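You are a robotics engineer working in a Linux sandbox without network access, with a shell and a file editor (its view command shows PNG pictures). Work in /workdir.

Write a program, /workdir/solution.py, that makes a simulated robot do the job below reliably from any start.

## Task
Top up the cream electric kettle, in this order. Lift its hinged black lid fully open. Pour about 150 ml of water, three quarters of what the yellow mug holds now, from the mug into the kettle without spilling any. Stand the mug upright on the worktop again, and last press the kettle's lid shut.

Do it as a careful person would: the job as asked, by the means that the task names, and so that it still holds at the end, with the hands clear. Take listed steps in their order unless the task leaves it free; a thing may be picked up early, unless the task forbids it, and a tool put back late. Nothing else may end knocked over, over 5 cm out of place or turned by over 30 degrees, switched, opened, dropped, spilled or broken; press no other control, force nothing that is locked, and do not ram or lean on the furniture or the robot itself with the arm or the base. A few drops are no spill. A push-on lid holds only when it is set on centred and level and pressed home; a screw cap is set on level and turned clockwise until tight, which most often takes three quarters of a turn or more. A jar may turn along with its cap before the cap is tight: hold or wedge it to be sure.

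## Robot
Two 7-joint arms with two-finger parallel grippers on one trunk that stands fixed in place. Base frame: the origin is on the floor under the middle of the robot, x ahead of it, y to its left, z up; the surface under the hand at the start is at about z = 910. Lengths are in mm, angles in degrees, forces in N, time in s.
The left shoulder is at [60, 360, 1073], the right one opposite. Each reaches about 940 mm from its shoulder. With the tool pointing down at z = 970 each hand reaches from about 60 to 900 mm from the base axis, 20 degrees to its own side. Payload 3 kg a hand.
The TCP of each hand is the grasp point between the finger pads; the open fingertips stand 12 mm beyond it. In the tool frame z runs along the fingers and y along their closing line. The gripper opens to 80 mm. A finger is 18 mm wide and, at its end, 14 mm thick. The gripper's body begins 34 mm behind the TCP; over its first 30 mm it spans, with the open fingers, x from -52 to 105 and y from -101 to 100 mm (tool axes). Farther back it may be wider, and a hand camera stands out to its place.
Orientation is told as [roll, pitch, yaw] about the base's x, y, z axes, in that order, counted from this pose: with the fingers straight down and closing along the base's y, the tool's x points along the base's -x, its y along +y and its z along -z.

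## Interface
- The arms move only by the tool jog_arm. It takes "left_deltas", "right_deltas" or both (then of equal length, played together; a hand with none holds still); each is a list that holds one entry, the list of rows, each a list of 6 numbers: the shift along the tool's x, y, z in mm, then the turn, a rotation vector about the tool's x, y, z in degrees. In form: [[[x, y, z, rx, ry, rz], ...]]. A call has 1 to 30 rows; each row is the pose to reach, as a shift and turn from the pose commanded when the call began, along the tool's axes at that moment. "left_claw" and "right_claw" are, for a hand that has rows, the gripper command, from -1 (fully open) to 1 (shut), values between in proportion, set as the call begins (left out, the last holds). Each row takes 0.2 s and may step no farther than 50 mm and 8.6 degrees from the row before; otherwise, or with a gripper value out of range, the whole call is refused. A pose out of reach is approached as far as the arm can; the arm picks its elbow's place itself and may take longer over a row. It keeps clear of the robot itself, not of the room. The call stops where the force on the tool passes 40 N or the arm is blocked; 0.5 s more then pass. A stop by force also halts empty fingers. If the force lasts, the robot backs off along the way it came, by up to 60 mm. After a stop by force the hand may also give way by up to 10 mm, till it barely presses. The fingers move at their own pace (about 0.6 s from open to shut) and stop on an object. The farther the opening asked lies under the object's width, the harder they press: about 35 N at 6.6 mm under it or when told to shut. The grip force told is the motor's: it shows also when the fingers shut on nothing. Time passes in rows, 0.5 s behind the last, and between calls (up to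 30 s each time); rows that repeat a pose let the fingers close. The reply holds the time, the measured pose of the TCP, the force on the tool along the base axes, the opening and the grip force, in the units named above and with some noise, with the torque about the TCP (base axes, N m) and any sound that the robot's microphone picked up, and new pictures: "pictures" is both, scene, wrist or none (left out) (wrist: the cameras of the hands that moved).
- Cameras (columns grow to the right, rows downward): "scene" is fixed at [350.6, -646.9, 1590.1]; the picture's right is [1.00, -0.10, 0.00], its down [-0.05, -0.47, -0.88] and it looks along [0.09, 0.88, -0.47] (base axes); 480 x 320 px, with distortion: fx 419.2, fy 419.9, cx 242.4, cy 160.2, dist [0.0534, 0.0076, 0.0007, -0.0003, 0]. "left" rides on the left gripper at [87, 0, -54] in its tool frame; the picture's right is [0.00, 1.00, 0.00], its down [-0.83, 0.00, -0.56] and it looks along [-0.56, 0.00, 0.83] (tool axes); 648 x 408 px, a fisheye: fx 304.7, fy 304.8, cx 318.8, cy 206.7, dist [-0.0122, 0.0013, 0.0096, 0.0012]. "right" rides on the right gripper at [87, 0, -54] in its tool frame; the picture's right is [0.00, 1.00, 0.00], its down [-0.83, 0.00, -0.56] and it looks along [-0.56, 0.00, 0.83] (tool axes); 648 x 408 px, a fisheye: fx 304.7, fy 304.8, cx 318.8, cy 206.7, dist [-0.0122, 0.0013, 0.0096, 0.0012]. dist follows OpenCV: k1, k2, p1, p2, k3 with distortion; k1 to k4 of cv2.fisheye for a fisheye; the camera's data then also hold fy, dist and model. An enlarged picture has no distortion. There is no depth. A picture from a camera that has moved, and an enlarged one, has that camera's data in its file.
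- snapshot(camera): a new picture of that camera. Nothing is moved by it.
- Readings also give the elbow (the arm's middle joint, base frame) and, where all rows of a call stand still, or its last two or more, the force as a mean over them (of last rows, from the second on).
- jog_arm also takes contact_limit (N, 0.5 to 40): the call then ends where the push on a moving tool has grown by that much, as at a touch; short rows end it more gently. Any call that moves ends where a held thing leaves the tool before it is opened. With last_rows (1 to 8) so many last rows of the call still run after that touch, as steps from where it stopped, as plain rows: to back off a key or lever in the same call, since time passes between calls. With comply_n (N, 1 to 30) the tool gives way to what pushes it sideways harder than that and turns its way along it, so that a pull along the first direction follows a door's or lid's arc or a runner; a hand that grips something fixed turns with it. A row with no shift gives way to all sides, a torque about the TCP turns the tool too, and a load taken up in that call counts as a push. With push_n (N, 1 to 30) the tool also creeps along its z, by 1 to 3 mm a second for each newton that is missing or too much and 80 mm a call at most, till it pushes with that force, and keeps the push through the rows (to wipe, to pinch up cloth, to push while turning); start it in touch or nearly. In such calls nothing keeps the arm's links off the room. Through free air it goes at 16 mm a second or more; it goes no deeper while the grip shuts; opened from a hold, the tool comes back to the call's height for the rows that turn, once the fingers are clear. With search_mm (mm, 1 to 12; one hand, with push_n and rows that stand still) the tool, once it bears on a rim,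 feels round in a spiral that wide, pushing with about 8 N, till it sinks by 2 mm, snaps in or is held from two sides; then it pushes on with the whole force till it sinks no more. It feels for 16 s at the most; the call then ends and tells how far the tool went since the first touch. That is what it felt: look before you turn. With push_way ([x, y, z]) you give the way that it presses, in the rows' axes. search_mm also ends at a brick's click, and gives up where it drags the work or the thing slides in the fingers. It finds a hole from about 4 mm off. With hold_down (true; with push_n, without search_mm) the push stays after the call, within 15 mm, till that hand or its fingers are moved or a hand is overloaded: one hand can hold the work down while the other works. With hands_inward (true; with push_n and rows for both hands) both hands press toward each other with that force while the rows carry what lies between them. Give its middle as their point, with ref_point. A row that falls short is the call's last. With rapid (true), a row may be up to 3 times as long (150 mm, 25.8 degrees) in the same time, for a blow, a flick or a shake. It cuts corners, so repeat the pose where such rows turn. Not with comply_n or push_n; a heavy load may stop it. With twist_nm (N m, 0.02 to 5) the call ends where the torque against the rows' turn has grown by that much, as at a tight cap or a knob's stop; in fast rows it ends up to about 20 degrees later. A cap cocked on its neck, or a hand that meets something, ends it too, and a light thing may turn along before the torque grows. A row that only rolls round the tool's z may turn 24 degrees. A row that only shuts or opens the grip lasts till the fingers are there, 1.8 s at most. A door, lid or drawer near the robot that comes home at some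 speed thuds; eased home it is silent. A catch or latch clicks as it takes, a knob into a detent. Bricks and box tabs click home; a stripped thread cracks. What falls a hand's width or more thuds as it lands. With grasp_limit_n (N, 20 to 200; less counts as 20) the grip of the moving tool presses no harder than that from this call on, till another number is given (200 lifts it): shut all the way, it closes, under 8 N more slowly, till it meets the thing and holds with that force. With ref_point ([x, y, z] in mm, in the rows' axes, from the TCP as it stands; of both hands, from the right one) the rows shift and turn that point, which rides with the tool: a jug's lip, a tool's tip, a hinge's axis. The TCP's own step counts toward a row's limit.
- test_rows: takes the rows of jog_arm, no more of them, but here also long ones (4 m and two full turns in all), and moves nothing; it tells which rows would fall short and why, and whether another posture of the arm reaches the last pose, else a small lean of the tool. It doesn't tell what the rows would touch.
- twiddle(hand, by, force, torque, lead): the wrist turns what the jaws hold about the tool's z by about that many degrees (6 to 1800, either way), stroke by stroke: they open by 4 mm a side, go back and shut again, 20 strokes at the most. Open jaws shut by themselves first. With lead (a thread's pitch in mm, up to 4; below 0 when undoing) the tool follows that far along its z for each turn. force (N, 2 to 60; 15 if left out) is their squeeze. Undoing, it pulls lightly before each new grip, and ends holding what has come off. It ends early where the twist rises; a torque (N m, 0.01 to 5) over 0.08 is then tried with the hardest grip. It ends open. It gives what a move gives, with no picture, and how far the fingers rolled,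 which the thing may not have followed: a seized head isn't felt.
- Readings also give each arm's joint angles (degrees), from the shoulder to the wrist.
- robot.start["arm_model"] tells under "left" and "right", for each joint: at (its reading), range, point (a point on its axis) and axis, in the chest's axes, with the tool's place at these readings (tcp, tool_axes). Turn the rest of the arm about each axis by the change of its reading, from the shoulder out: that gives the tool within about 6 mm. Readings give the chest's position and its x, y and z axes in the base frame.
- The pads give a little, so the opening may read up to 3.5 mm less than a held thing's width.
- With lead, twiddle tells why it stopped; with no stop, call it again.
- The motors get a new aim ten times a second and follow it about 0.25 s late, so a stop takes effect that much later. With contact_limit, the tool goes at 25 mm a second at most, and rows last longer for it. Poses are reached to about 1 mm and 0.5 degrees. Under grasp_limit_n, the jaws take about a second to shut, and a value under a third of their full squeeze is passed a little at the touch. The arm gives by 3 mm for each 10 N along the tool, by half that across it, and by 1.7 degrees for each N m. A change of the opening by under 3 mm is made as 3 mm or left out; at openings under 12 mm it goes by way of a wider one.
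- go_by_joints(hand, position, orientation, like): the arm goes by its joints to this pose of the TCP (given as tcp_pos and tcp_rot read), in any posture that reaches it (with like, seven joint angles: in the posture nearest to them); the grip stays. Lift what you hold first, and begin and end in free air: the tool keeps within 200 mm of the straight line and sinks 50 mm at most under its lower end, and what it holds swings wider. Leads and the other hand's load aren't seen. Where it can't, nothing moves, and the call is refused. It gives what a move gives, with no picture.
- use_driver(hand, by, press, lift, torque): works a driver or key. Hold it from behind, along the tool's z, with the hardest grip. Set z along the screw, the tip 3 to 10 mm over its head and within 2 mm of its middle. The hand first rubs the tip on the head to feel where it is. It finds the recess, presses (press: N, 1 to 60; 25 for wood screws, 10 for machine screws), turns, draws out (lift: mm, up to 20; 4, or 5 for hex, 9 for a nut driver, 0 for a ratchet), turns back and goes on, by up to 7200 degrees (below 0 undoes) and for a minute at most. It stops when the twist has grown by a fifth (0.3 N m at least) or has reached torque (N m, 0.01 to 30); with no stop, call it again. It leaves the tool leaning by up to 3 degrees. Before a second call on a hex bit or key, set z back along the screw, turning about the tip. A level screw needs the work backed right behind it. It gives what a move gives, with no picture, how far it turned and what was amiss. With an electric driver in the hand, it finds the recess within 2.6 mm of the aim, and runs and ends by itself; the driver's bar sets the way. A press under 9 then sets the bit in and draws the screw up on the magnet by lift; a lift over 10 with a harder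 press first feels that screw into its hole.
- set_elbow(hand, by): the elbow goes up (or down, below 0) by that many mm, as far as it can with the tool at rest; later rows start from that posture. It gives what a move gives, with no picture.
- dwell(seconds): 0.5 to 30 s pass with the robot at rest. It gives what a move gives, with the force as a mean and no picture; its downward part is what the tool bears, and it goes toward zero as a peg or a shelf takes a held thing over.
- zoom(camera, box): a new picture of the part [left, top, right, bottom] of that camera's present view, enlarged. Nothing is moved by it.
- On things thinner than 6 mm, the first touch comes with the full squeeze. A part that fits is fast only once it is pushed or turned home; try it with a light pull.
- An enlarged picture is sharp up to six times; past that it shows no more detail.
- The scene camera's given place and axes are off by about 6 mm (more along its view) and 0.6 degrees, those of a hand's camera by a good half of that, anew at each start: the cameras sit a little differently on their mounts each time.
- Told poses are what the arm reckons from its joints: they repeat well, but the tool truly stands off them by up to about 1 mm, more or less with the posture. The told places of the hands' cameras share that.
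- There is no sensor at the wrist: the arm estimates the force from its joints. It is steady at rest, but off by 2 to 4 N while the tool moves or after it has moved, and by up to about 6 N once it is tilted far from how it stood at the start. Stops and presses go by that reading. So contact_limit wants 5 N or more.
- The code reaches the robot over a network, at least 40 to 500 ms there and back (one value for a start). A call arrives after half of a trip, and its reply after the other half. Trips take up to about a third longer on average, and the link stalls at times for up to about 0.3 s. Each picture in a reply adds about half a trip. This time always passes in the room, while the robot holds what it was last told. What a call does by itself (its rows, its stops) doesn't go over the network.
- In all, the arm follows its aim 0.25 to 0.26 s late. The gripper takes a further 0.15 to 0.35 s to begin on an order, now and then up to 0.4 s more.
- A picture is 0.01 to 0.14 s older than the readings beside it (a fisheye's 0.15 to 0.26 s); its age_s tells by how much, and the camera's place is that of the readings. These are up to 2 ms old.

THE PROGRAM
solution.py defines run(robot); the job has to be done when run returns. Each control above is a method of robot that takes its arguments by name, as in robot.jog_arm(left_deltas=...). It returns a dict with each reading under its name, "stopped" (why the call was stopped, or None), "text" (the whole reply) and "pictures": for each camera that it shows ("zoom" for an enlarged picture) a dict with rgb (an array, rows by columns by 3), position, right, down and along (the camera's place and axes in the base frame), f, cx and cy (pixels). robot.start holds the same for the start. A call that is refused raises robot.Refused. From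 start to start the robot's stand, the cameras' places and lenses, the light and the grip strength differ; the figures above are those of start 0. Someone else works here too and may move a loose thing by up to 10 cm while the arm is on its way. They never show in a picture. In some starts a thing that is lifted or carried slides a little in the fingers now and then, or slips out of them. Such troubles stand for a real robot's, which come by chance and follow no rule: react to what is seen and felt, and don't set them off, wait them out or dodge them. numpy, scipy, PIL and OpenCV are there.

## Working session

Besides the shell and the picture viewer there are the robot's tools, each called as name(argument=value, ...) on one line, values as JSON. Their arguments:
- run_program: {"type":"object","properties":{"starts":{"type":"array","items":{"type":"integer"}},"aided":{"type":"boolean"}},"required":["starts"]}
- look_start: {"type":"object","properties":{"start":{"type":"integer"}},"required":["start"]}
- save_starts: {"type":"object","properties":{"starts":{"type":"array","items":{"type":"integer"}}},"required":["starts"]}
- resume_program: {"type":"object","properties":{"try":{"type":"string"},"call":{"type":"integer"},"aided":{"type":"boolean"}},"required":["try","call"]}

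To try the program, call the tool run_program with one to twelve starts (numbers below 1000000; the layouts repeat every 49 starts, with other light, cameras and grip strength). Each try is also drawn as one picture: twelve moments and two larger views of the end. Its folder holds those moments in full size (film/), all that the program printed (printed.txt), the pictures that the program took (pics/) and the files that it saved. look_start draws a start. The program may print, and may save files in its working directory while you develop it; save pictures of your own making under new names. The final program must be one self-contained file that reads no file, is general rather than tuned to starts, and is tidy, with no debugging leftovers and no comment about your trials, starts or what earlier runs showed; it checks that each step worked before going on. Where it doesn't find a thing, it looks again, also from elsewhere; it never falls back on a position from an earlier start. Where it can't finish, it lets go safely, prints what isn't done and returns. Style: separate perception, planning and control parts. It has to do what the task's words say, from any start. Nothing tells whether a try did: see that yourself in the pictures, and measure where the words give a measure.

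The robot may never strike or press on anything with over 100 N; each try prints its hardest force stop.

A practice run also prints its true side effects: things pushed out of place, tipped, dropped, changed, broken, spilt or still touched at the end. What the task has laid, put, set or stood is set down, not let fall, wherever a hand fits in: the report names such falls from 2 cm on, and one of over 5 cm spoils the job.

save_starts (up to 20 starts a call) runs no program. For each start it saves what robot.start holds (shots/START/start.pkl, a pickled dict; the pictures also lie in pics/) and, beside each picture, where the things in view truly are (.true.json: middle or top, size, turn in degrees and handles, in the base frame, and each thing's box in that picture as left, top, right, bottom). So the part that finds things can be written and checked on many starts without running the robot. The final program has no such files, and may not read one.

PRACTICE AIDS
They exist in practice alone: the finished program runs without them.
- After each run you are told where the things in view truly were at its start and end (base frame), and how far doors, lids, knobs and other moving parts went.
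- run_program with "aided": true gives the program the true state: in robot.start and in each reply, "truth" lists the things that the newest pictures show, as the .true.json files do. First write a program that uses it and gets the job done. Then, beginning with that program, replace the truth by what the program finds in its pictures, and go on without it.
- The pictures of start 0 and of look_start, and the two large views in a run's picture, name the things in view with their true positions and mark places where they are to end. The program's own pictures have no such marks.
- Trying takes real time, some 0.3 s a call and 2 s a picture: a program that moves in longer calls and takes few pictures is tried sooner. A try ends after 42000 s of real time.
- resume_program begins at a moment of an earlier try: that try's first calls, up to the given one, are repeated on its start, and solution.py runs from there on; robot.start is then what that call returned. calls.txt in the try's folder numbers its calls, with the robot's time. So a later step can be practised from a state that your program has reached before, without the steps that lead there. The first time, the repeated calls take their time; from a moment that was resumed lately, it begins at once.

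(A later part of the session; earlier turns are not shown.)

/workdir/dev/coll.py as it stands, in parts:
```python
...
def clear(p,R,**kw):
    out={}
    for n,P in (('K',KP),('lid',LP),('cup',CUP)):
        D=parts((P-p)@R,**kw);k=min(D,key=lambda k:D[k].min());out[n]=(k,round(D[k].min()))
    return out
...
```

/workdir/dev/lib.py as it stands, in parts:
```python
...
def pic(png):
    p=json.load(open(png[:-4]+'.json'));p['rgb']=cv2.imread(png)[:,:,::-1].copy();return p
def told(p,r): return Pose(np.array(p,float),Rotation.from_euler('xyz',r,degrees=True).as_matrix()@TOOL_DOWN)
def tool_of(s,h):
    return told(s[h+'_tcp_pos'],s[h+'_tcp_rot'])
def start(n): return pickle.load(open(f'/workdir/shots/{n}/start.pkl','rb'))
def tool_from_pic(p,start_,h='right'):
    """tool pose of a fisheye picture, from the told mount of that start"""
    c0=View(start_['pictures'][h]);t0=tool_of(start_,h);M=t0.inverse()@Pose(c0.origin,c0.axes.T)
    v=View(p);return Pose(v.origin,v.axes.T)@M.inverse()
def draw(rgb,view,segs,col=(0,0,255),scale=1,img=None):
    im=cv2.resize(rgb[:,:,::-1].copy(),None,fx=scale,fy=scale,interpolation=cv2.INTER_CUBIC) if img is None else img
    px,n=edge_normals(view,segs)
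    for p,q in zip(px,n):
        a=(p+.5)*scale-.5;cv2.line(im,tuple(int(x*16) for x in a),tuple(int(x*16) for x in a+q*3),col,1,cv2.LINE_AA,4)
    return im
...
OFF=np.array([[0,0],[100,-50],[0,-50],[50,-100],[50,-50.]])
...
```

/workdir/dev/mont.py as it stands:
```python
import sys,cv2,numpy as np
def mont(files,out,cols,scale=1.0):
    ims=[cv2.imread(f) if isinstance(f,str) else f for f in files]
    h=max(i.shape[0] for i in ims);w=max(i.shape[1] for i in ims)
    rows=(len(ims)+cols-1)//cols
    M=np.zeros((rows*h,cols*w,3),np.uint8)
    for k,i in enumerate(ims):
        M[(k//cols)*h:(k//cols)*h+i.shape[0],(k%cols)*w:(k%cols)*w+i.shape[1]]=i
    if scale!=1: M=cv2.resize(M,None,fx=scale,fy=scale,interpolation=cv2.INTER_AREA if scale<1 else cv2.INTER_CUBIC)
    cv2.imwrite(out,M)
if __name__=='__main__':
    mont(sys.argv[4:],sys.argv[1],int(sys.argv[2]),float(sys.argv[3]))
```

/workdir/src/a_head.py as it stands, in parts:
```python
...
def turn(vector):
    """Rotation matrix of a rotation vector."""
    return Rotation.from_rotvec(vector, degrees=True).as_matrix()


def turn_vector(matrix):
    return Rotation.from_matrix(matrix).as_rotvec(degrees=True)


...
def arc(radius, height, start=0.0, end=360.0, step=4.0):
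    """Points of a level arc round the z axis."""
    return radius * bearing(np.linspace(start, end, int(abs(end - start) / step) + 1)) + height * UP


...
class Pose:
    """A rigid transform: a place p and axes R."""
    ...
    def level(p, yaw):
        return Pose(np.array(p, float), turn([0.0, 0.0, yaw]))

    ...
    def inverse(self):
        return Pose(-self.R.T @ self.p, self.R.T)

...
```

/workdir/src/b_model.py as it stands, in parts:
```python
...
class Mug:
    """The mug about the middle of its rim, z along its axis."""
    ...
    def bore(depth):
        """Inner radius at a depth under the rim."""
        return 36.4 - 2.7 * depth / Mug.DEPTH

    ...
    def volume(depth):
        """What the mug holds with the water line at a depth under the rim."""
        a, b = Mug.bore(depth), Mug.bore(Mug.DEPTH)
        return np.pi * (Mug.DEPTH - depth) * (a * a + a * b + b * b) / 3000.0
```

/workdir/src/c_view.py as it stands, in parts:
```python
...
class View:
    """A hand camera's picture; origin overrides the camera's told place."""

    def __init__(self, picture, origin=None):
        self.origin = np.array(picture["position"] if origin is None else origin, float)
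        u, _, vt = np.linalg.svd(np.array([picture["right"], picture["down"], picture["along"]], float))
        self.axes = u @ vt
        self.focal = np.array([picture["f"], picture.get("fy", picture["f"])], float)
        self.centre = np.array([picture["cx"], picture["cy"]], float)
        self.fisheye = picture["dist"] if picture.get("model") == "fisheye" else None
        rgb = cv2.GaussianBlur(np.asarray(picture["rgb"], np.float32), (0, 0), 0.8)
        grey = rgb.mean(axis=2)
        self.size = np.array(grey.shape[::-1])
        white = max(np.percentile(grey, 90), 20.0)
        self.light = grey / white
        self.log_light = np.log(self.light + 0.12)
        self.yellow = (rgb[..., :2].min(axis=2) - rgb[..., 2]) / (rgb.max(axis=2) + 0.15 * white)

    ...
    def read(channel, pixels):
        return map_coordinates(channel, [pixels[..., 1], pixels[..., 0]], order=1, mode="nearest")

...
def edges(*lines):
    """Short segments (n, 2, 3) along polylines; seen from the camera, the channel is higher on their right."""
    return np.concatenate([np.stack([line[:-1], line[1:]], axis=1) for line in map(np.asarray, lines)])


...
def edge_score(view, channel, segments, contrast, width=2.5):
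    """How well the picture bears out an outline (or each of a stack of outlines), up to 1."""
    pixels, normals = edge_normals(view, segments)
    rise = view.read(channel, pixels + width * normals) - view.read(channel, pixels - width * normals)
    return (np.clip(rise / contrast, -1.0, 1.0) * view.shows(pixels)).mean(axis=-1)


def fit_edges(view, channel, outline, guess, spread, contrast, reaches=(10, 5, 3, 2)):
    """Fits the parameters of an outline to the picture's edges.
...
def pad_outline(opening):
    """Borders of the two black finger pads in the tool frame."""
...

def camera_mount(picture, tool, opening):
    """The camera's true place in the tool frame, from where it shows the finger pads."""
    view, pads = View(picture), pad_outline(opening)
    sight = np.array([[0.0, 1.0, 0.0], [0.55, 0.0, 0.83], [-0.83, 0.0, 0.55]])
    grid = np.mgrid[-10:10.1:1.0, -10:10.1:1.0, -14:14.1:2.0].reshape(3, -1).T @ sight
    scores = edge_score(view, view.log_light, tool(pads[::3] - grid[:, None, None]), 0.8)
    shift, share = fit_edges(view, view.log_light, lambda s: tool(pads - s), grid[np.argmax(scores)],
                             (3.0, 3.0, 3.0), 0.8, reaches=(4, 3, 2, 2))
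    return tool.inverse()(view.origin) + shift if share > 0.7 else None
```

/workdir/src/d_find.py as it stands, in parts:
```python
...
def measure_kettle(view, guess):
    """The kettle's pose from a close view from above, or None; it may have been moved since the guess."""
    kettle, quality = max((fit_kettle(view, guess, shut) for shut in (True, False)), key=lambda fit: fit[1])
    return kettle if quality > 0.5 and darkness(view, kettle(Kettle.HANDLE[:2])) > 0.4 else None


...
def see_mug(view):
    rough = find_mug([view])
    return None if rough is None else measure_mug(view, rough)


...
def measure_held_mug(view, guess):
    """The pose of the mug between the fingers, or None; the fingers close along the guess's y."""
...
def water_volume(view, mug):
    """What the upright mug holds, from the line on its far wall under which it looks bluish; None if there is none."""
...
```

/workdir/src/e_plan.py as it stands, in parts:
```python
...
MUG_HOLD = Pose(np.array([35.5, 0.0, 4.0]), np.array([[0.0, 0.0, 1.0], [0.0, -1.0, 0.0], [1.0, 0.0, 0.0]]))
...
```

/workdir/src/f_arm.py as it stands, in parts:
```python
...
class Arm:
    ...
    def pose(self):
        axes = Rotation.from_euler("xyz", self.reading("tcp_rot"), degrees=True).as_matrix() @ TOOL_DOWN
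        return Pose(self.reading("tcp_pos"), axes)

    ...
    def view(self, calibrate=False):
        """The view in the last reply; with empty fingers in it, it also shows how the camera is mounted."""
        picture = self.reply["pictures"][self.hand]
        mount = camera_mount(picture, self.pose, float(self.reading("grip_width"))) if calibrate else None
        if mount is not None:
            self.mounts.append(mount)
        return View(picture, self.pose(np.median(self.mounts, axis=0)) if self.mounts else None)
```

```bash
cd /workdir; for n in 5 6 7 8 9 10 11 12 13 14 15 16; do echo $n $(grep -E "water_volume|tilt_leaving" runs/012_start$n/log.txt | awk '{print $3}') "| g" $(grep -E "^#(31|39) " runs/012_start$n/log.txt | grep -oE " w=[0-9.]+ g=[0-9.]+") ; done; sed -n '/^#43 /,$p' runs/012_start16/log.txt | cut -c1-200 | head -22; echo; sed -n '/^#2[89] /,/^#46/p' runs/012_start15/log.txt | grep -E "TRUE mug|held|^#" | cut -c1-125 | head -60
```

```text
5 200.5 76.9 50.6 53.3 | g w=77.9 g=35.9 w=76.8 g=33.4
6 199.5 77.1 50.6 52.4 | g w=77.8 g=24.8 w=77.1 g=23.5
7 199.5 77.1 51.5 54.3 | g w=77.5 g=37.6 w=77.5 g=38.2
8 199.5 77.1 50.6 53.3 | g w=77.7 g=31.7 w=77.7 g=32.2
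9 197.6 77.4 53.3 51.5 | g w=77.4 g=28.3 w=77.2 g=27.2
10 201.5 76.8 54.3 55.2 | g w=77.5 g=30.0 w=76.8 g=27.9
11 200.5 76.9 50.6 51.5 | g w=77.7 g=30.9 w=77.7 g=30.6
12 204.4 76.4 57.0 69.0 | g w=77.2 g=35.7 w=76.7 g=34.9
13 200.5 76.9 49.7 54.3 | g w=77.9 g=25.8 w=77.9 g=25.9
14 197.6 77.4 50.6 49.7 | g w=77.5 g=32.6 w=77.5 g=32.7
15 206.4 76.1 55.2 60.7 | g w=76.8 g=42.8 w=76.8 g=43.5
16 200.5 76.9 53.3 | g w=77.7 g=38.8 w=77.7 g=38.7
#43 t=101.6 [9] right p=[486.6, 80.3, 1086.7] r=[64.2, 89.8, -119.5] F=[-1.3, -4.0, 0.4] w=77.7 g=38.6 q=[65, 8, -4, 128, -108, 72, -41] {'pictures': 'wrist'} 
      TRUE mug {'centre': [501.0, 64.0, 1076.0], 'yaw': -60.0, 'tilt': 0}
      > measure_held_mug  Pose([ 491.3   80.2 1122.3], [-0.1  0.1 -3.7]) 0.07s
#44 t=103.4 [5] right p=[486.8, 79.8, 986.4] r=[49.9, 89.8, -134.2] F=[0.5, -3.9, 1.1] w=77.7 g=39.0 q=[67, 20, -5, 127, -109, 76, -30] {'pictures': 'wrist'} 
      TRUE mug {'centre': [501.0, 63.0, 975.0], 'yaw': -61.0, 'tilt': 0}
      > measure_held_mug  Pose([ 491.5   79.5 1021.9], [-0.1  0.1 -4.1]) 0.07s
#45 t=105.6 [5] right p=[487.4, 79.9, 967.2] r=[140.0, 90.0, -44.3] F=[-1.4, -3.8, 3.9] w=77.7 g=38.6 q=[67, 23, -5, 126, -110, 76, -28] {'contact_limit': 7.0} STOP stopped in row 5 (right hand): the 
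       ["stopped in row 5 (right hand): the force on the tool changed by as much as was asked; the commanded pose now lies on the row's line, as far along as the tool got"]
      TRUE mug {'centre': [502.0, 63.0, 956.0], 'yaw': -61.0, 'tilt': 0}
#46 t=107.2 [5] right p=[487.4, 79.9, 967.2] r=[49.0, 90.0, -130.0] F=[-0.7, -3.5, 3.6] w=79.9 g=0.0 q=[67, 23, -5, 126, -110, 76, -28] {'right_claw': -1.0} 
#47 t=108.6 [4] right p=[457.0, 81.2, 966.6] r=[36.2, 90.0, -147.9] F=[-0.9, -4.0, 4.0] w=79.9 g=0.0 q=[69, 22, -4, 129, -107, 79, -28]  
      TRUE mug {'centre': [502.0, 63.0, 956.0], 'yaw': -60.0, 'tilt': 0}
Traceback (most recent call last):
  File "solution.py", line 997, in run
    _real_run(_Spy(robot))
    ~~~~~~~~~^^^^^^^^^^^^^
  File "solution.py", line 936, in run
    job.pour()
    ~~~~~~~~^^
  File "solution.py", line 907, in pour
    self.stand_mug()
    ~~~~~~~~~~~~~~^^

#28 t=64.3 [1] right p=[310.6, 137.8, 987.4] r=[76.1, 90.0, -107.1] F=[-0.1, -1.3, 3.0] w=79.8 g=0.0 q=[71, 21, 15, 127, -94,
#29 t=68.7 [18] right p=[386.5, 134.0, 966.9] r=[70.1, 90.0, -113.1] F=[-0.8, 0.3, -1.0] w=79.8 g=0.1 q=[66, 24, 10, 125, -10
      TRUE mug {'centre': [407.0, 118.0, 956.0], 'yaw': -53.0, 'tilt': 0}
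      > measure_held_mug  Pose([ 391.6  135.5 1005.8], [ 0.1  0.1 -3.2]) 0.06s
#30 t=70.8 [5] right p=[387.0, 133.6, 967.1] r=[-169.4, 90.0, 7.7] F=[-0.2, -2.4, 2.6] w=76.8 g=43.0 q=[68, 24, 8, 125, -102,
      > measure_held_mug  Pose([ 392.1  136.1 1005.8], [ 0.2  0.1 -2.9]) 0.07s
#31 t=72.8 [6] right p=[388.0, 133.7, 1086.8] r=[18.8, 89.9, -164.2] F=[0.7, -2.6, -5.5] w=76.8 g=42.8 q=[66, 10, 9, 127, -99
      TRUE mug {'centre': [408.0, 118.0, 1076.0], 'yaw': -53.0, 'tilt': 0}
      > measure_held_mug  Pose([ 393.3  136.1 1125.6], [-0.   0.4 -3. ]) 0.06s
#32 t=75.3 [9] right p=[415.7, -5.4, 1222.9] r=[178.8, 89.8, 0.2] F=[0.0, -1.8, -4.6] w=76.8 g=42.7 q=[61, -25, 0, 145, -106,
      TRUE mug {'centre': [437.0, -19.0, 1212.0], 'yaw': -49.0, 'tilt': 0}
      > measure_held_mug  Pose([ 420.5   -2.9 1261.8], [0.2 0.1 1.4]) 0.07s
#33 t=77.0 [go_by_joints] right p=[414.5, -6.8, 1222.7] r=[148.5, 89.6, -29.9] F=[3.1, 0.0, -3.1] w=76.8 g=42.9 q=[90, -28, -
      TRUE mug {'centre': [435.0, -20.0, 1212.0], 'yaw': -49.0, 'tilt': 0}
#34 t=78.7 [go_by_joints] right p=[414.9, -6.9, 1222.6] r=[-175.5, 89.5, 6.1] F=[1.8, -1.5, -5.0] w=76.8 g=43.5 q=[122, -43, 
      TRUE mug {'centre': [436.0, -21.0, 1212.0], 'yaw': -49.0, 'tilt': 0}
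#35 t=80.7 [7] right p=[556.0, -66.7, 1187.1] r=[111.9, 89.4, -66.5] F=[-1.6, 0.0, -4.8] w=76.8 g=42.9 q=[115, -44, -67, 142,
      TRUE mug {'centre': [577.0, -81.0, 1176.0], 'yaw': -49.0, 'tilt': 1}
      > measure_held_mug  Pose([ 560.8  -63.3 1225.7], [-0.4  0.1  1.6]) 0.07s
#36 t=83.4 [10] right p=[599.2, -65.1, 1186.8] r=[30.6, 60.0, -118.6] F=[-0.1, -2.0, -5.6] w=76.8 g=43.5 q=[112, -45, -75, 12
      TRUE mug {'centre': [620.0, -74.0, 1170.0], 'yaw': -22.0, 'tilt': 31}
      > measure_held_mug  Pose([ 611.2  -44.4 1214.8], [-22.   23.   29.7]) 0.07s
#37 t=89.4 [26] right p=[599.7, -63.5, 1188.9] r=[31.9, 61.1, -117.1] F=[2.1, -4.7, -1.6] w=76.8 g=42.8 q=[111, -42, -76, 126
      TRUE mug {'centre': [621.0, -72.0, 1173.0], 'yaw': -21.0, 'tilt': 30}
#38 t=92.1 [10] right p=[555.4, -67.1, 1189.4] r=[155.8, 88.3, -22.5] F=[0.5, -1.5, -2.9] w=76.8 g=43.0 q=[114, -42, -66, 142
      TRUE mug {'centre': [577.0, -81.0, 1177.0], 'yaw': -49.0, 'tilt': 0}
#39 t=92.9 [1] right p=[555.6, -67.5, 1189.6] r=[154.3, 88.3, -24.0] F=[0.9, -1.2, -2.4] w=76.8 g=43.5 q=[113, -42, -66, 142,
      > measure_held_mug  Pose([ 560.6  -64.3 1226.6], [-0.2  0.4  1.7]) 0.08s
#40 t=95.0 [7] right p=[414.3, -6.6, 1224.9] r=[170.2, 87.8, -8.0] F=[1.6, -2.3, -5.9] w=76.8 g=42.9 q=[120, -41, -48, 149, -
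      TRUE mug {'centre': [435.0, -20.0, 1212.0], 'yaw': -49.0, 'tilt': 0}
      > measure_held_mug  Pose([ 418.8   -3.7 1261.7], [ 0.2 -0.2  1.8]) 0.07s
#41 t=96.9 [go_by_joints] right p=[414.5, -7.1, 1225.4] r=[166.5, 88.1, -12.0] F=[-0.2, -2.2, -3.3] w=76.8 g=42.9 q=[86, -27,
      TRUE mug {'centre': [435.0, -21.0, 1213.0], 'yaw': -49.0, 'tilt': 0}
#42 t=98.4 [go_by_joints] right p=[414.5, -6.8, 1225.4] r=[168.1, 88.3, -10.4] F=[-0.2, -1.6, -1.8] w=76.8 g=43.3 q=[60, -25,
      TRUE mug {'centre': [436.0, -21.0, 1213.0], 'yaw': -49.0, 'tilt': 0}
#43 t=100.8 [9] right p=[387.3, 133.2, 1088.4] r=[162.6, 88.0, -20.6] F=[0.5, -3.7, -3.9] w=76.8 g=43.2 q=[65, 10, 11, 127, -
      TRUE mug {'centre': [407.0, 118.0, 1076.0], 'yaw': -54.0, 'tilt': 0}
      > measure_held_mug  Pose([ 392.1  135.7 1125.3], [-0.2  0.  -3.2]) 0.08s
#44 t=102.6 [5] right p=[388.2, 133.1, 988.4] r=[162.5, 88.0, -20.7] F=[0.6, -1.3, -2.7] w=76.8 g=43.3 q=[66, 22, 11, 125, -1
      TRUE mug {'centre': [408.0, 118.0, 976.0], 'yaw': -54.0, 'tilt': 0}
      > measure_held_mug  Pose([ 393.3  135.8 1025.5], [-0.2 -0.  -3.2]) 0.07s
#45 t=104.7 [5] right p=[388.3, 133.3, 968.7] r=[167.1, 88.0, -16.0] F=[-0.5, -0.1, 0.6] w=76.8 g=42.6 q=[66, 25, 11, 125, -1
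      TRUE mug {'centre': [408.0, 118.0, 956.0], 'yaw': -54.0, 'tilt': 0}
#46 t=106.2 [5] right p=[387.6, 132.6, 968.6] r=[167.3, 88.0, -15.9] F=[-0.1, 0.6, 0.9] w=80.2 g=0.1 q=[66, 25, 11, 125, -103
```

```bash
cd /workdir; python3 - <<'EOF'
import re,glob,numpy as np
rows=[]
for f in sorted(glob.glob('runs/01[12]_*/log.txt')):
    L=[(int(m[1]),eval(m[2])) for m in re.finditer(r'#(\d+) .*? right p=\[.*?\] r=(\[.*?\])',open(f).read())]
    for grp in ((27,31),(43,48),(32,35),(38,42)):
        G=[(n,r) for n,r in L if grp[0]<=n<=grp[1]]
        h=np.array([(r[2]-r[0])%360 for n,r in G]);
        for (n,r),x in zip(G,h-np.median(h)): rows.append((r[1],abs(x)))
rows=np.array(rows)
for p in (90,89.9,89.8,89.7,89.6): 
    x=rows[rows[:,0]==p,1];print(p,len(x),np.sort(x)[-5:].round(1))
EOF
for n in 5 6 7 8 9 10 11 12 13 14 15 16; do echo $n $(grep -E "camera_mount" runs/012_start$n/log.txt | sed -n '1p;4p' | grep -oE '\[.*\]|None') '|' $(grep -E "measure_mug" runs/012_start$n/log.txt | head -2| grep -oE '\[.*\]' | cut -c1-13) '|' $(grep -m1 "TRUE mug" runs/012_start$n/log.txt | grep -oE '\[.*\]'| cut -c1-13) '|' $(sed -n '/^#29 /,/^#30 /p' runs/012_start$n/log.txt | grep -E "TRUE mug" | grep -oE '\[.*yaw[^,]*') ; done
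```

```text
90 39 [0.3 0.3 0.3 0.5 5.1]
89.9 30 [0.5 0.5 0.5 0.6 0.6]
89.8 40 [0.3 0.3 0.3 0.4 0.7]
89.7 35 [0.2 0.3 0.4 0.5 0.5]
89.6 25 [0.2 0.4 0.5 0.5 0.6]
5 [ 84.8 1.2 -52.6] [ 84.6 1. -52.6] | [ 391.2 130. [ 391.1 130. | [399.0, 114.0 | [402.0, 114.0, 956.0], 'yaw': -61.0
6 [ 86.5 -1.1 -51.7] [ 86.7 -1.1 -51.8] | [ 490. 80. [ 490.8 79. | [499.0, 64.0, | [500.0, 64.0, 956.0], 'yaw': -60.0
7 [ 84.2 3.2 -49.5] [ 84. 3.2 -49.7] | [ 390.8 80. [ 390.4 80. | [399.0, 64.0, | [401.0, 63.0, 956.0], 'yaw': -60.0
8 [ 87.1 1.8 -59.4] [ 87.1 1.7 -59.4] | [ 441.2 30. [ 441.5 30. | [449.0, 14.0, | [451.0, 14.0, 956.0], 'yaw': -61.0
9 [ 86.8 1.9 -54.4] [ 86.9 1.8 -54.2] | [ 439.7 80. [ 440.2 80. | [449.0, 64.0, | [450.0, 64.0, 956.0], 'yaw': -60.0
10 [ 87.8 -1.8 -50.7] [ 87.6 -1.6 -50.5] | [ 390.3 129. [ 390.6 130. | [399.0, 114.0 | [401.0, 114.0, 956.0], 'yaw': -60.0
11 [ 89.8 0.6 -47.3] [ 89.5 0.5 -47.4] | [ 490.3 80. [ 490.4 80. | [499.0, 64.0, | [500.0, 64.0, 956.0], 'yaw': -61.0
12 [ 86.6 0.9 -50.9] [ 86.6 1. -50.9] | [ 390.9 80. [ 391.5 79. | [399.0, 64.0, | [400.0, 64.0, 956.0], 'yaw': -60.0
13 [ 83. -2.1 -49.5] [ 83. -2.2 -49.6] | [ 441.2 30. [ 442.6 29. | [449.0, 14.0, | [450.0, 14.0, 956.0], 'yaw': -61.0
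14 [ 86.6 0.2 -51.5] [ 86.4 -0.2 -51.4] | [ 440.4 79. [ 440.8 79. | [449.0, 64.0, | [450.0, 64.0, 956.0], 'yaw': -60.0
15 None None | [ 390.3 133. [ 393.2 133. | [399.0, 114.0 | [407.0, 118.0, 956.0], 'yaw': -53.0
16 [ 88. -2.2 -56.7] [ 88.2 -2.5 -56.2] | [ 490.4 80. [ 490.5 80. | [499.0, 64.0, | [501.0, 64.0, 956.0], 'yaw': -61.0
```

```bash
cd /workdir/dev; cat > t_c2.py <<'EOF'
from lib import *
import lib
np.set_printoptions(suppress=True,linewidth=220,precision=2)
fe=lib.fit_edges;last=[0]
def spy(*a,**k):
    r=fe(*a,**k);last[0]=r;return r
lib.fit_edges=spy
for n in range(20):
    s=start(n);o=[]
    for h in ('right','left'):
        m=camera_mount(s['pictures'][h],tool_of(s,h),80);o+=[last[0][0],round(last[0][1],2)]
    print(n,*o)
n=15;s=start(n);ims=[]
for f in sorted(glob.glob(f'../runs/012_start{n}/pics/*_right.png'))[:2]:
    p=pic(f);t=tool_from_pic(p,s);camera_mount(p,t,80);print(last[0])
    v=View(p);im=draw(p['rgb'],v,t(pad_outline(80)-last[0][0]),scale=5)
    ims.append(np.hstack([im[1350:1950,700:1250],im[1350:1950,2000:2550]]))
cv2.imwrite('m1.png',cv2.resize(np.hstack(ims),None,fx=.75,fy=.75))
EOF
python3 t_c2.py; grep camera_mount ../runs/012_start15/log.txt
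```

```text
0 [0.4  0.55 2.36] 1.0 [-2.36 -0.29 -2.55] 1.0
1 [-1.49 -1.5  -3.36] 0.85 [ 2.39  0.28 -4.24] 0.9
2 [ 5.86 -1.8  -0.3 ] 1.0 [ 1.25 -0.3   4.76] 1.0
3 [ 2.39 -3.46 -1.97] 0.97 [-1.06  0.63 -3.53] 0.83
4 [-2.43  1.48 -3.06] 0.92 [ 3.22 -3.01  0.75] 1.0
5 [-1.46  0.36  0.28] 1.0 [-3.75  1.22  6.4 ] 1.0
6 [-0.48 -0.17  1.25] 1.0 [ 4.82 -3.1   0.44] 0.9
7 [-2.63  2.6   3.58] 0.97 [1.34 3.9  0.56] 1.0
8 [ 0.03  2.72 -6.31] 0.85 [ 3.2   3.03 -4.78] 0.9
9 [ 0.82  2.02 -1.41] 1.0 [1.04 3.63 5.02] 1.0
10 [ 1.79 -2.39  2.18] 1.0 [-3.52 -1.77  4.31] 1.0
11 [ 2.76 -0.29  5.56] 1.0 [ 1.62  0.43 -0.05] 1.0
12 [0.63 0.93 2.05] 1.0 [-2.39 -1.58  0.  ] 1.0
13 [-3.13 -1.84  3.43] 0.93 [1.48 1.69 5.17] 1.0
14 [-0.21 -0.39  1.71] 0.93 [0.62 2.12 4.4 ] 1.0
15 [-3.8   4.27  2.3 ] 0.7 [ 1.19 -3.18 -2.26] 0.97
16 [ 2.1  -1.87 -3.81] 0.85 [ 1.34  1.87 -0.42] 0.98
17 [ 2.73  0.6  -4.1 ] 0.93 [  5.75  -0.96 -10.3 ] 1.0
18 [-2.61 -0.14 -1.77] 0.92 [-0.54  0.39 -1.87] 0.93
19 [ 2.59 -0.26 -1.75] 1.0 [ 2.04  1.22 -0.88] 1.0
(array([-3.8 ,  4.27,  2.3 ]), np.float64(0.7))
(array([-3.88,  4.29,  2.4 ]), np.float64(0.7))
      > camera_mount  None 0.13s
      > camera_mount  None 0.11s
      > camera_mount  None 0.12s
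      > camera_mount  None 0.11s
      > camera_mount  None 0.12s
      > camera_mount  None 0.12s
      > camera_mount  None 0.13s
```

View /workdir/dev/m1.png

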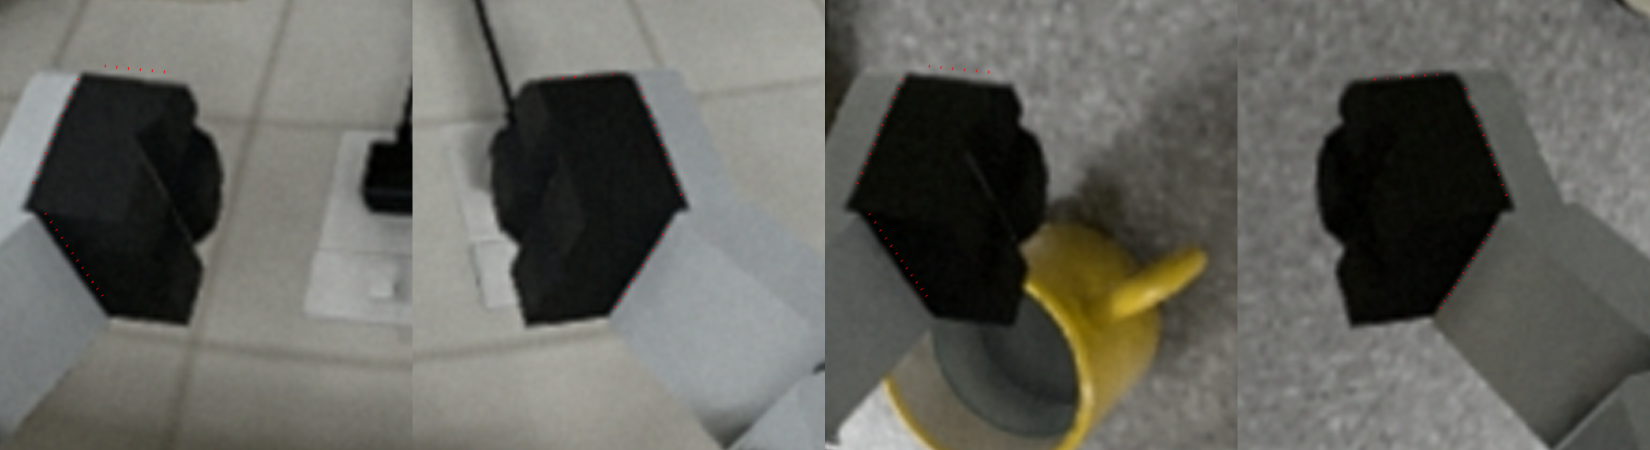

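```bash
cd /workdir; python3 - <<'EOF'
s=open('src/c_view.py').read()
old=s[s.index('    """A hand camera\'s picture;'):s.index('        self.focal =')]
new='''    """A hand camera's picture; mount corrects the camera's told place along its own axes, and its roll."""

    def __init__(self, picture, mount=(0.0, 0.0, 0.0, 0.0)):
        u, _, vt = np.linalg.svd(np.array([picture["right"], picture["down"], picture["along"]], float))
        self.origin = np.array(picture["position"], float) + mount[:3] @ u @ vt
        self.axes = turn([0.0, 0.0, mount[3]]) @ u @ vt
'''
s=s.replace(old,new)
s=s[:s.index('def camera_mount')]+'''def camera_mount(picture, tool, opening):
    """How far the camera sits off its told place, from where it shows the finger pads; None if they aren't clear."""
    view = View(picture)
    pads = (tool(pad_outline(opening)) - view.origin) @ view.axes.T

    def outline(mount):
        return view.origin + (pads - mount[:3]) @ turn([0.0, 0.0, mount[3]]).T @ view.axes

    shifts = np.mgrid[-11:11.1:1.0, -11:11.1:1.0, -14:14.1:2.0].reshape(3, -1).T
    scores = edge_score(view, view.log_light, view.origin + (pads[::3] - shifts[:, None, None]) @ view.axes, 0.8)
    mount, share = fit_edges(view, view.log_light, outline, [*shifts[np.argmax(scores)], 0.0],
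                             (3.0, 3.0, 3.0, 0.5), 0.8, reaches=(6, 4, 3, 2, 2))
    return mount if share > 0.7 else None


'''
open('src/c_view.py','w').write(s)
EOF
cd dev; cat > t_c2.py <<'EOF'
from lib import *
import lib
np.set_printoptions(suppress=True,linewidth=220,precision=2)
fe=lib.fit_edges;last=[0]
def spy(*a,**k):
    r=fe(*a,**k);last[0]=r;return r
lib.fit_edges=spy
for n in range(20):
    s=start(n);o=[]
    for h in ('right','left'):
        m=camera_mount(s['pictures'][h],tool_of(s,h),80);o+=[last[0][0],round(last[0][1],2)]
    print(n,*o)
for n in range(5,17):
    s=start(n);m=camera_mount(s['pictures']['right'],tool_of(s,'right'),80);M=np.r_[np.array([390,130.])+OFF[n%5],1002.5];K=np.r_[np.array([620,-38.])+OFF[n%5],1122];o=[]
    fs=sorted(glob.glob(f'../runs/012_start{n}/pics/*_right.png'))
    v=View(pic(fs[1]),m);k=measure_kettle(v,K);o.append(np.r_[(k.p-K)[:2],k.yaw])
    for f in fs[4:6]:
        v=View(pic(f),m);r=see_mug(v);o.append((r-M)[:2])
        if f==fs[4]: o.append(round(water_volume(v,Pose.level(r,0))))
    print(n,*o)
EOF
python3 t_c2.py
```

```text
0 [ 0.49 -1.66  1.72  0.07] 1.0 [-0.35  3.37 -0.79  0.07] 1.0
1 [-1.4   3.09 -1.97 -0.15] 0.85 [ 0.31  0.41 -4.84 -0.05] 0.9
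2 [-1.93 -4.69 -3.52  0.15] 1.0 [-0.43 -3.76  3.24  0.16] 1.0
3 [-3.37 -0.93 -2.97 -0.12] 0.97 [ 0.52  2.81 -2.35  0.18] 0.9
4 [ 1.3   3.65 -1.18  0.26] 1.0 [-2.95 -3.1  -1.21 -0.1 ] 1.0
5 [0.28 1.06 1.08 0.11] 1.0 [ 1.24 -0.49  7.4  -0.01] 1.0
6 [-0.06 -0.34  1.33 -0.15] 1.0 [-2.94 -4.32 -2.34 -0.2 ] 0.9
7 [ 2.79  0.1   4.46 -0.24] 1.0 [ 3.85 -1.45 -0.3   0.07] 1.0
8 [ 2.89  3.54 -5.23 -0.27] 0.87 [ 2.98  0.02 -5.77  0.07] 0.9
9 [ 1.96  0.1  -1.62  0.08] 1.0 [ 3.53 -3.71  3.56  0.13] 1.0
10 [-2.23 -2.78  0.8  -0.2 ] 1.0 [-1.92  0.48  5.54  0.19] 1.0
11 [-0.03 -5.32  3.08 -0.33] 1.0 [ 0.35 -1.31 -0.94  0.07] 1.0
12 [ 0.83 -1.69  1.36  0.14] 1.0 [-1.62  1.97  1.36  0.05] 1.0
13 [-2.18  0.72  4.61  0.44] 1.0 [ 1.88 -4.14  3.45 -0.23] 1.0
14 [-0.32 -0.8   1.54 -0.09] 0.93 [ 1.99 -2.98  3.28  0.16] 1.0
15 [ 4.93  1.58  4.44 -0.63] 1.0 [-2.93  0.2  -2.55 -0.32] 0.98
16 [-1.7   0.36 -4.32 -0.24] 0.87 [ 1.94 -0.88 -1.08 -0.09] 0.98
17 [ 0.77 -0.02 -4.92 -0.23] 1.0 [ -1.09   1.09 -11.77   0.16] 1.0
18 [ 0.08  3.04  0.04 -0.3 ] 0.93 [ 0.34  1.49 -1.27  0.07] 0.93
19 [-0.53 -1.25 -2.87  0.32] 1.0 [ 1.44 -1.19 -1.87 -0.31] 1.0
5 [1.15 1.42 1.5 ] [1.08 1.9 ] 200 [0.99 2.13]
6 [-1.48 -1.33  1.03] [-0.88 -1.49] 199 [-1.47 -1.58]
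7 [0.03 1.22 1.74] [0.28 1.4 ] 200 [-0.98  1.95]
8 [-0.36 -1.66  1.1 ] [ 0.08 -1.53] 199 [-1.09 -1.62]
9 [-0.62  0.24  1.08] [0.14 0.12] 199 [0.4  0.18]
10 [0.67 0.82 2.06] [1.28 1.12] 201 [0.76 1.11]
11 [-0.94  2.18  1.05] [-0.99  1.98] 200 [-1.82  1.72]
12 [ 1.89 -0.01  1.38] [1.81 0.3 ] 204 [2.19 0.07]
13 [ 1.56 -0.36  0.93] [ 1.21 -0.3 ] 201 [ 2.12 -1.14]
14 [-0.23  0.56  1.51] [0.22 0.52] 198 [-0.65  1.09]
15 [-0.99 -0.42  1.34] [-0.56 -0.88] 200 [-1.48 -1.12]
16 [ 0.92 -0.67  1.13] [ 0.63 -0.71] 200 [ 0.4  -1.01]
```

```bash
cd /workdir/dev; cat > t_c3.py <<'EOF'
from lib import *
np.set_printoptions(suppress=True,linewidth=220,precision=2)
def logposes(run):
    return [told(eval(m[1]),eval(m[2])) for m in re.finditer(r"right p=(\[.*?\]) r=(\[.*?\]).*'pictures'",open(f'../runs/{run}/log.txt').read())]
for n in (5,11):
    s=start(n);run=f'012_start{n}';T=[tool_of(s,'right')]+logposes(run)
    fs=sorted(glob.glob(f'../runs/{run}/pics/*_right.png'))
    for f,t in list(zip(fs,T))[:13:2]:
        p=pic(f);v=View(p);M=t.inverse()@Pose(v.origin,v.axes.T);print(n,f[-13:],M.p,turn_vector(M.R),p['position'])
EOF
python3 t_c3.py
```

```text
5 000_right.png [ 86.31   0.8  -52.95] [-26.79 -26.87  87.07] [352.1, -207.1, 1469.2]
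5 010_right.png [ 86.31  -0.58 -52.76] [-26.82 -26.75  87.04] [571.9, -60.2, 1301.9]
5 035_right.png [ 86.25  -0.8  -53.28] [-26.78 -26.71  87.05] [349.4, 128.7, 1182.8]
5 038_right.png [ 86.06  -0.9  -52.88] [-26.74 -26.81  86.91] [334.8, 135.3, 1052.6]
5 041_right.png [ 86.04  -0.8  -53.2 ] [-26.82 -26.8   86.92] [335.8, 134.1, 1171.9]
5 046_right.png [ 85.85  -0.89 -53.18] [-26.82 -26.72  87.05] [505.6, -74.0, 1274.6]
5 052_right.png [ 85.88  -0.87 -53.45] [-26.77 -26.71  87.02] [500.2, -73.6, 1277.8]
11 000_right.png [ 87.01   0.94 -52.85] [-26.78 -26.89  87.11] [322.1, -259.7, 1479.6]
11 010_right.png [ 85.74  -0.55 -53.11] [-26.79 -26.73  87.03] [670.5, -110.2, 1303.2]
11 035_right.png [ 85.62  -0.43 -53.51] [-26.75 -26.71  87.13] [453.0, 76.8, 1182.8]
11 038_right.png [ 86.16  -0.77 -54.05] [-26.73 -26.65  87.03] [432.1, 84.9, 1053.5]
11 041_right.png [ 86.14  -0.57 -54.4 ] [-26.7  -26.75  87.06] [431.3, 84.5, 1173.5]
11 046_right.png [ 86.24  -0.36 -54.3 ] [-26.71 -26.74  87.07] [600.6, -120.5, 1276.9]
11 052_right.png [ 85.97  -0.64 -53.87] [-26.73 -26.76  87.05] [601.2, -121.1, 1277.0]
```

```bash
cd /workdir; python3 - <<'EOF'
s=open('src/c_view.py').read()
old=s[s.index('    """A hand camera\'s picture;'):s.index('        self.focal =')]
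new='''    """A hand camera's picture; origin overrides the camera's told place, and roll turns it about its line of sight."""

    def __init__(self, picture, origin=None, roll=0.0):
        self.origin = np.array(picture["position"] if origin is None else origin, float)
        u, _, vt = np.linalg.svd(np.array([picture["right"], picture["down"], picture["along"]], float))
        self.axes = turn([0.0, 0.0, roll]) @ u @ vt
'''
s=s.replace(old,new)
s=s[:s.index('def camera_mount')]+'''def camera_mount(picture, tool, opening):
    """The camera's true place in the tool frame and its roll, from where it shows the finger pads; or None."""
    view = View(picture)
    pads = (tool(pad_outline(opening)) - view.origin) @ view.axes.T

    def outline(error):
        return view.origin + (pads - error[:3]) @ turn([0.0, 0.0, error[3]]).T @ view.axes

    shifts = np.mgrid[-11:11.1:1.0, -11:11.1:1.0, -14:14.1:2.0].reshape(3, -1).T
    scores = edge_score(view, view.log_light, view.origin + (pads[::3] - shifts[:, None, None]) @ view.axes, 0.8)
    error, share = fit_edges(view, view.log_light, outline, [*shifts[np.argmax(scores)], 0.0],
                             (3.0, 3.0, 3.0, 0.5), 0.8, reaches=(6, 4, 3, 2, 2))
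    return np.append(tool.inverse()(view.origin + error[:3] @ view.axes), error[3]) if share > 0.7 else None


'''
open('src/c_view.py','w').write(s)
s=open('src/f_arm.py').read()
s=s.replace('''        return View(picture, self.pose(np.median(self.mounts, axis=0)) if self.mounts else None)
''','''        if not self.mounts:
            return View(picture)
        mount = np.median(self.mounts, axis=0)
        return View(picture, self.pose(mount[:3]), mount[3])
''')
open('src/f_arm.py','w').write(s)
EOF
cd dev; cat >> lib.py <<'EOF'
def views(run,n):
    """calibrated right-hand views of a spied run, with tool poses and call numbers"""
    s=start(n);m=camera_mount(s['pictures']['right'],tool_of(s,'right'),80)
    T=[(int(k[1]),told(eval(k[2]),eval(k[3]))) for k in re.finditer(r"#(\d+) .* right p=(\[.*?\]) r=(\[.*?\]).*'pictures'",open(f'/workdir/runs/{run}/log.txt').read())]
    fs=sorted(glob.glob(f'/workdir/runs/{run}/pics/*_right.png'))[1:]
    out={}
    for f,(c,t) in zip(fs,T):
        p=pic(f);out[c]=(p,t,View(p,t(m[:3]),m[3]))
    return out
EOF
cat > t_c2.py <<'EOF'
from lib import *
np.set_printoptions(suppress=True,linewidth=220,precision=1)
for n in range(5,17):
    V=views(f'012_start{n}',n);M=np.r_[np.array([390,130.])+OFF[n%5],1002.5];K=np.r_[np.array([620,-38.])+OFF[n%5],1122];o=[]
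    k=measure_kettle(V[min(V)][2],K);o.append(np.r_[(k.p-K)[:2],k.yaw])
    for c in (26,28):
        v=V[c][2];r=see_mug(v);o.append((r-M)[:2])
        if c==26: o.append(round(water_volume(v,Pose.level(r,0))))
    for c in (30,31,32,35,39,40,43,44):
        if c in V:
            p,t,v=V[c];m=measure_held_mug(v,t@MUG_HOLD);o.append(round(water_volume(v,m)))
    print(n,*o,(t.inverse()@m).p)
EOF
python3 t_c2.py
```

```text
5 [ 1.3 -0.1  1.5] [1.4 0.3] 200 [1.6 0.3] 200 200 200 205 51 52 52 52 [31.2  0.4  7.1]
6 [-0.2  0.2  1.1] [0.1 0.1] 200 [ 0.8 -0.4] 200 201 200 199 51 53 52 52 [36.1  0.5  6.3]
7 [ 1.  -0.1  1.7] [1.2 0.1] 200 [1.  0.1] 200 200 197 200 52 51 52 50 [35.7  0.1  4.8]
8 [0.9 0.1 1.1] [ 1.3 -0.1] 200 [ 1.7 -0.1] 200 200 199 200 51 47 51 51 [36.4  0.6  4.6]
9 [-1.   0.1  1. ] [-0.4  0.2] 199 [0.1 0.4] 200 199 200 200 53 56 57 56 [36.9  0.6  4.1]
10 [-0.3 -0.1  2.1] [ 0.4 -0.1] 201 [0.8 0.2] 200 199 204 204 54 62 54 54 [29.7 -0.2  7.7]
11 [0.5 0.8 1.1] [0.5 0.6] 201 [ 0.8 -0.4] 200 199 199 196 51 51 52 52 [35.8  0.7  5. ]
12 [1.1 0.  1.5] [1.  0.2] 204 [ 1.8 -0.2] 201 200 200 201 56 68 64 63 [29.1  0.1  8.1]
13 [1.5 0.7 0.9] [1.3 0.5] 201 [ 2.8 -0.4] 200 198 199 200 50 52 54 52 [36.4  0.5  4.5]
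14 [ 0.1 -0.8  1.6] [ 0.5 -0.7] 198 [ 1.  -0.5] 200 200 198 198 51 53 51 50 [36.   0.3  4.7]
15 [0.6 1.2 1.4] [0.6 1. ] 200 [1.4 0.4] 200 202 200 200 55 53 54 54 [34.2  0.4  9.9]
16 [0.2 0.1 1.1] [ 0.1 -0. ] 200 [-0.1 -0.2] 200 199 204 200 53 52 54 54 [35.4  0.5  4.2]
```

```bash
cd /workdir/dev; cat > t_c4.py <<'EOF'
from lib import *
np.set_printoptions(suppress=True,linewidth=220,precision=1)
ims=[]
for n,cs in ((12,(30,39,43)),(5,(30,39,43))):
    V=views(f'012_start{n}',n)
    for c in cs:
        p,t,v=V[c];m=measure_held_mug(v,t@MUG_HOLD);w=water_volume(v,m)
        ds=np.arange(8,86,.1);d=ds[np.argmin(np.abs(Mug.volume(ds)-w))]
        im=draw(p['rgb'],v,m(np.concatenate([edges(arc(Mug.bore(d),-d,-80,80,10)),Mug.outline(10)])),scale=3)
        ims.append(im[250:1000,520:1400]);print(n,c,w,(t.inverse()@m).p,turn_vector(m.R))
cv2.imwrite('m1.png',cv2.resize(np.vstack([np.hstack(ims[:3]),np.hstack(ims[3:])]),None,fx=.68,fy=.68,interpolation=cv2.INTER_AREA))
EOF
python3 t_c4.py; grep -E "TRUE mug|^#(3[0-9]|4[0-5]) " ../runs/012_start12/log.txt | sed -n '3,32p' | cut -c1-130
```

```text
12 30 201.47912212977434 [35.  -0.1  5. ] [ 0.2 -0.1 -4. ]
12 39 56.09981327371502 [33.5  0.5  5.5] [ 0.7 -3.6  0.7]
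12 43 64.37666947696175 [29.   0.2  8.1] [-0.2  2.7 -3.5]
5 30 199.51400435369357 [36.7  0.5  4.9] [ 0.2  0.2 -4.2]
5 39 50.600769052529934 [31.2  0.5  7.1] [-0.1 -0.2  1.7]
5 43 51.51622976565304 [31.2  0.3  7.1] [-0.4  0.3 -3.8]
#30 t=74.2 [5] right p=[386.7, 80.2, 967.9] r=[-138.8, 89.7, 37.2] F=[1.3, 1.4, -0.7] w=77.8 g=37.7 q=[53, 20, 22, 134, -104, 91, 
      TRUE mug {'centre': [401.0, 64.0, 956.0], 'yaw': -61.0, 'tilt': 0}
#31 t=76.3 [6] right p=[386.0, 80.0, 1088.5] r=[-122.0, 89.8, 54.1] F=[2.5, 0.7, -5.7] w=77.2 g=35.7 q=[51, 2, 23, 136, -100, 83, 
      TRUE mug {'centre': [401.0, 64.0, 1076.0], 'yaw': -58.0, 'tilt': 0}
#32 t=79.0 [9] right p=[416.3, -59.8, 1227.3] r=[157.2, 89.1, -22.1] F=[2.5, 1.7, -4.4] w=77.2 g=36.1 q=[47, -34, 7, 152, -107, 56
      TRUE mug {'centre': [432.0, -75.0, 1215.0], 'yaw': -54.0, 'tilt': 0}
#33 t=81.1 [go_by_joints] right p=[416.4, -60.0, 1227.0] r=[169.5, 89.3, -9.9] F=[3.4, 1.5, -4.2] w=77.2 g=36.9 q=[81, -37, -20, 1
      TRUE mug {'centre': [433.0, -75.0, 1215.0], 'yaw': -54.0, 'tilt': 0}
#34 t=82.8 [go_by_joints] right p=[416.9, -60.0, 1227.1] r=[-179.4, 89.2, 1.1] F=[2.1, 0.6, -5.8] w=77.2 g=36.9 q=[112, -51, -44, 
#35 t=84.9 [7] right p=[557.9, -123.3, 1190.9] r=[148.8, 89.3, -30.3] F=[2.6, 2.0, -5.5] w=77.2 g=37.0 q=[105, -51, -64, 148, -144
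      TRUE mug {'centre': [574.0, -138.0, 1179.0], 'yaw': -53.0, 'tilt': 0}
#36 t=88.0 [10] right p=[600.3, -120.1, 1189.9] r=[30.4, 60.1, -120.0] F=[3.0, 0.4, -5.9] w=77.2 g=36.4 q=[102, -48, -72, 131, -11
      TRUE mug {'centre': [618.0, -132.0, 1176.0], 'yaw': -25.0, 'tilt': 30}
#37 t=94.1 [26] right p=[599.9, -119.5, 1190.5] r=[30.4, 60.4, -119.8] F=[2.9, -0.1, -4.6] w=76.7 g=34.5 q=[100, -44, -72, 130, -1
      TRUE mug {'centre': [620.0, -129.0, 1174.0], 'yaw': -22.0, 'tilt': 26}
#38 t=96.8 [10] right p=[557.0, -122.7, 1191.7] r=[148.0, 89.7, -31.4] F=[3.3, 0.3, -3.9] w=76.7 g=33.8 q=[103, -48, -62, 147, -14
      TRUE mug {'centre': [577.0, -137.0, 1179.0], 'yaw': -51.0, 'tilt': 4}
#39 t=97.7 [1] right p=[557.2, -122.7, 1191.7] r=[135.8, 89.8, -43.5] F=[3.1, 0.6, -4.2] w=76.7 g=34.9 q=[103, -48, -62, 147, -142
#40 t=100.0 [7] right p=[414.4, -59.8, 1228.0] r=[11.6, 86.8, -168.0] F=[3.8, 1.4, -3.5] w=76.7 g=34.8 q=[109, -50, -40, 154, -118
      TRUE mug {'centre': [433.0, -74.0, 1212.0], 'yaw': -51.0, 'tilt': 3}
#41 t=102.2 [go_by_joints] right p=[414.0, -60.0, 1228.5] r=[15.6, 86.3, -164.0] F=[2.8, 1.9, -3.7] w=76.7 g=34.2 q=[75, -37, -15,
      TRUE mug {'centre': [432.0, -75.0, 1213.0], 'yaw': -51.0, 'tilt': 3}
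#42 t=103.9 [go_by_joints] right p=[414.1, -59.9, 1228.7] r=[17.8, 86.6, -161.8] F=[1.8, 0.5, -3.9] w=76.7 g=34.3 q=[46, -35, 8, 1
#43 t=106.4 [9] right p=[382.8, 79.7, 1091.1] r=[29.5, 88.9, -154.0] F=[2.1, 0.9, -4.2] w=77.0 g=34.7 q=[49, 1, 25, 136, -99, 81, 
      TRUE mug {'centre': [400.0, 64.0, 1073.0], 'yaw': -55.0, 'tilt': 3}
#44 t=108.3 [5] right p=[383.3, 80.5, 993.0] r=[163.2, 88.6, -20.9] F=[0.7, 1.6, -2.7] w=77.0 g=34.5 q=[51, 17, 24, 135, -104, 91,
      TRUE mug {'centre': [401.0, 65.0, 976.0], 'yaw': -55.0, 'tilt': 0}
#45 t=110.2 [5] right p=[382.9, 80.4, 973.5] r=[171.8, 88.3, -12.3] F=[0.2, 0.2, 3.1] w=77.0 g=34.5 q=[52, 20, 24, 134, -105, 93, 
      TRUE mug {'centre': [401.0, 64.0, 956.0], 'yaw': -56.0, 'tilt': 0}
```

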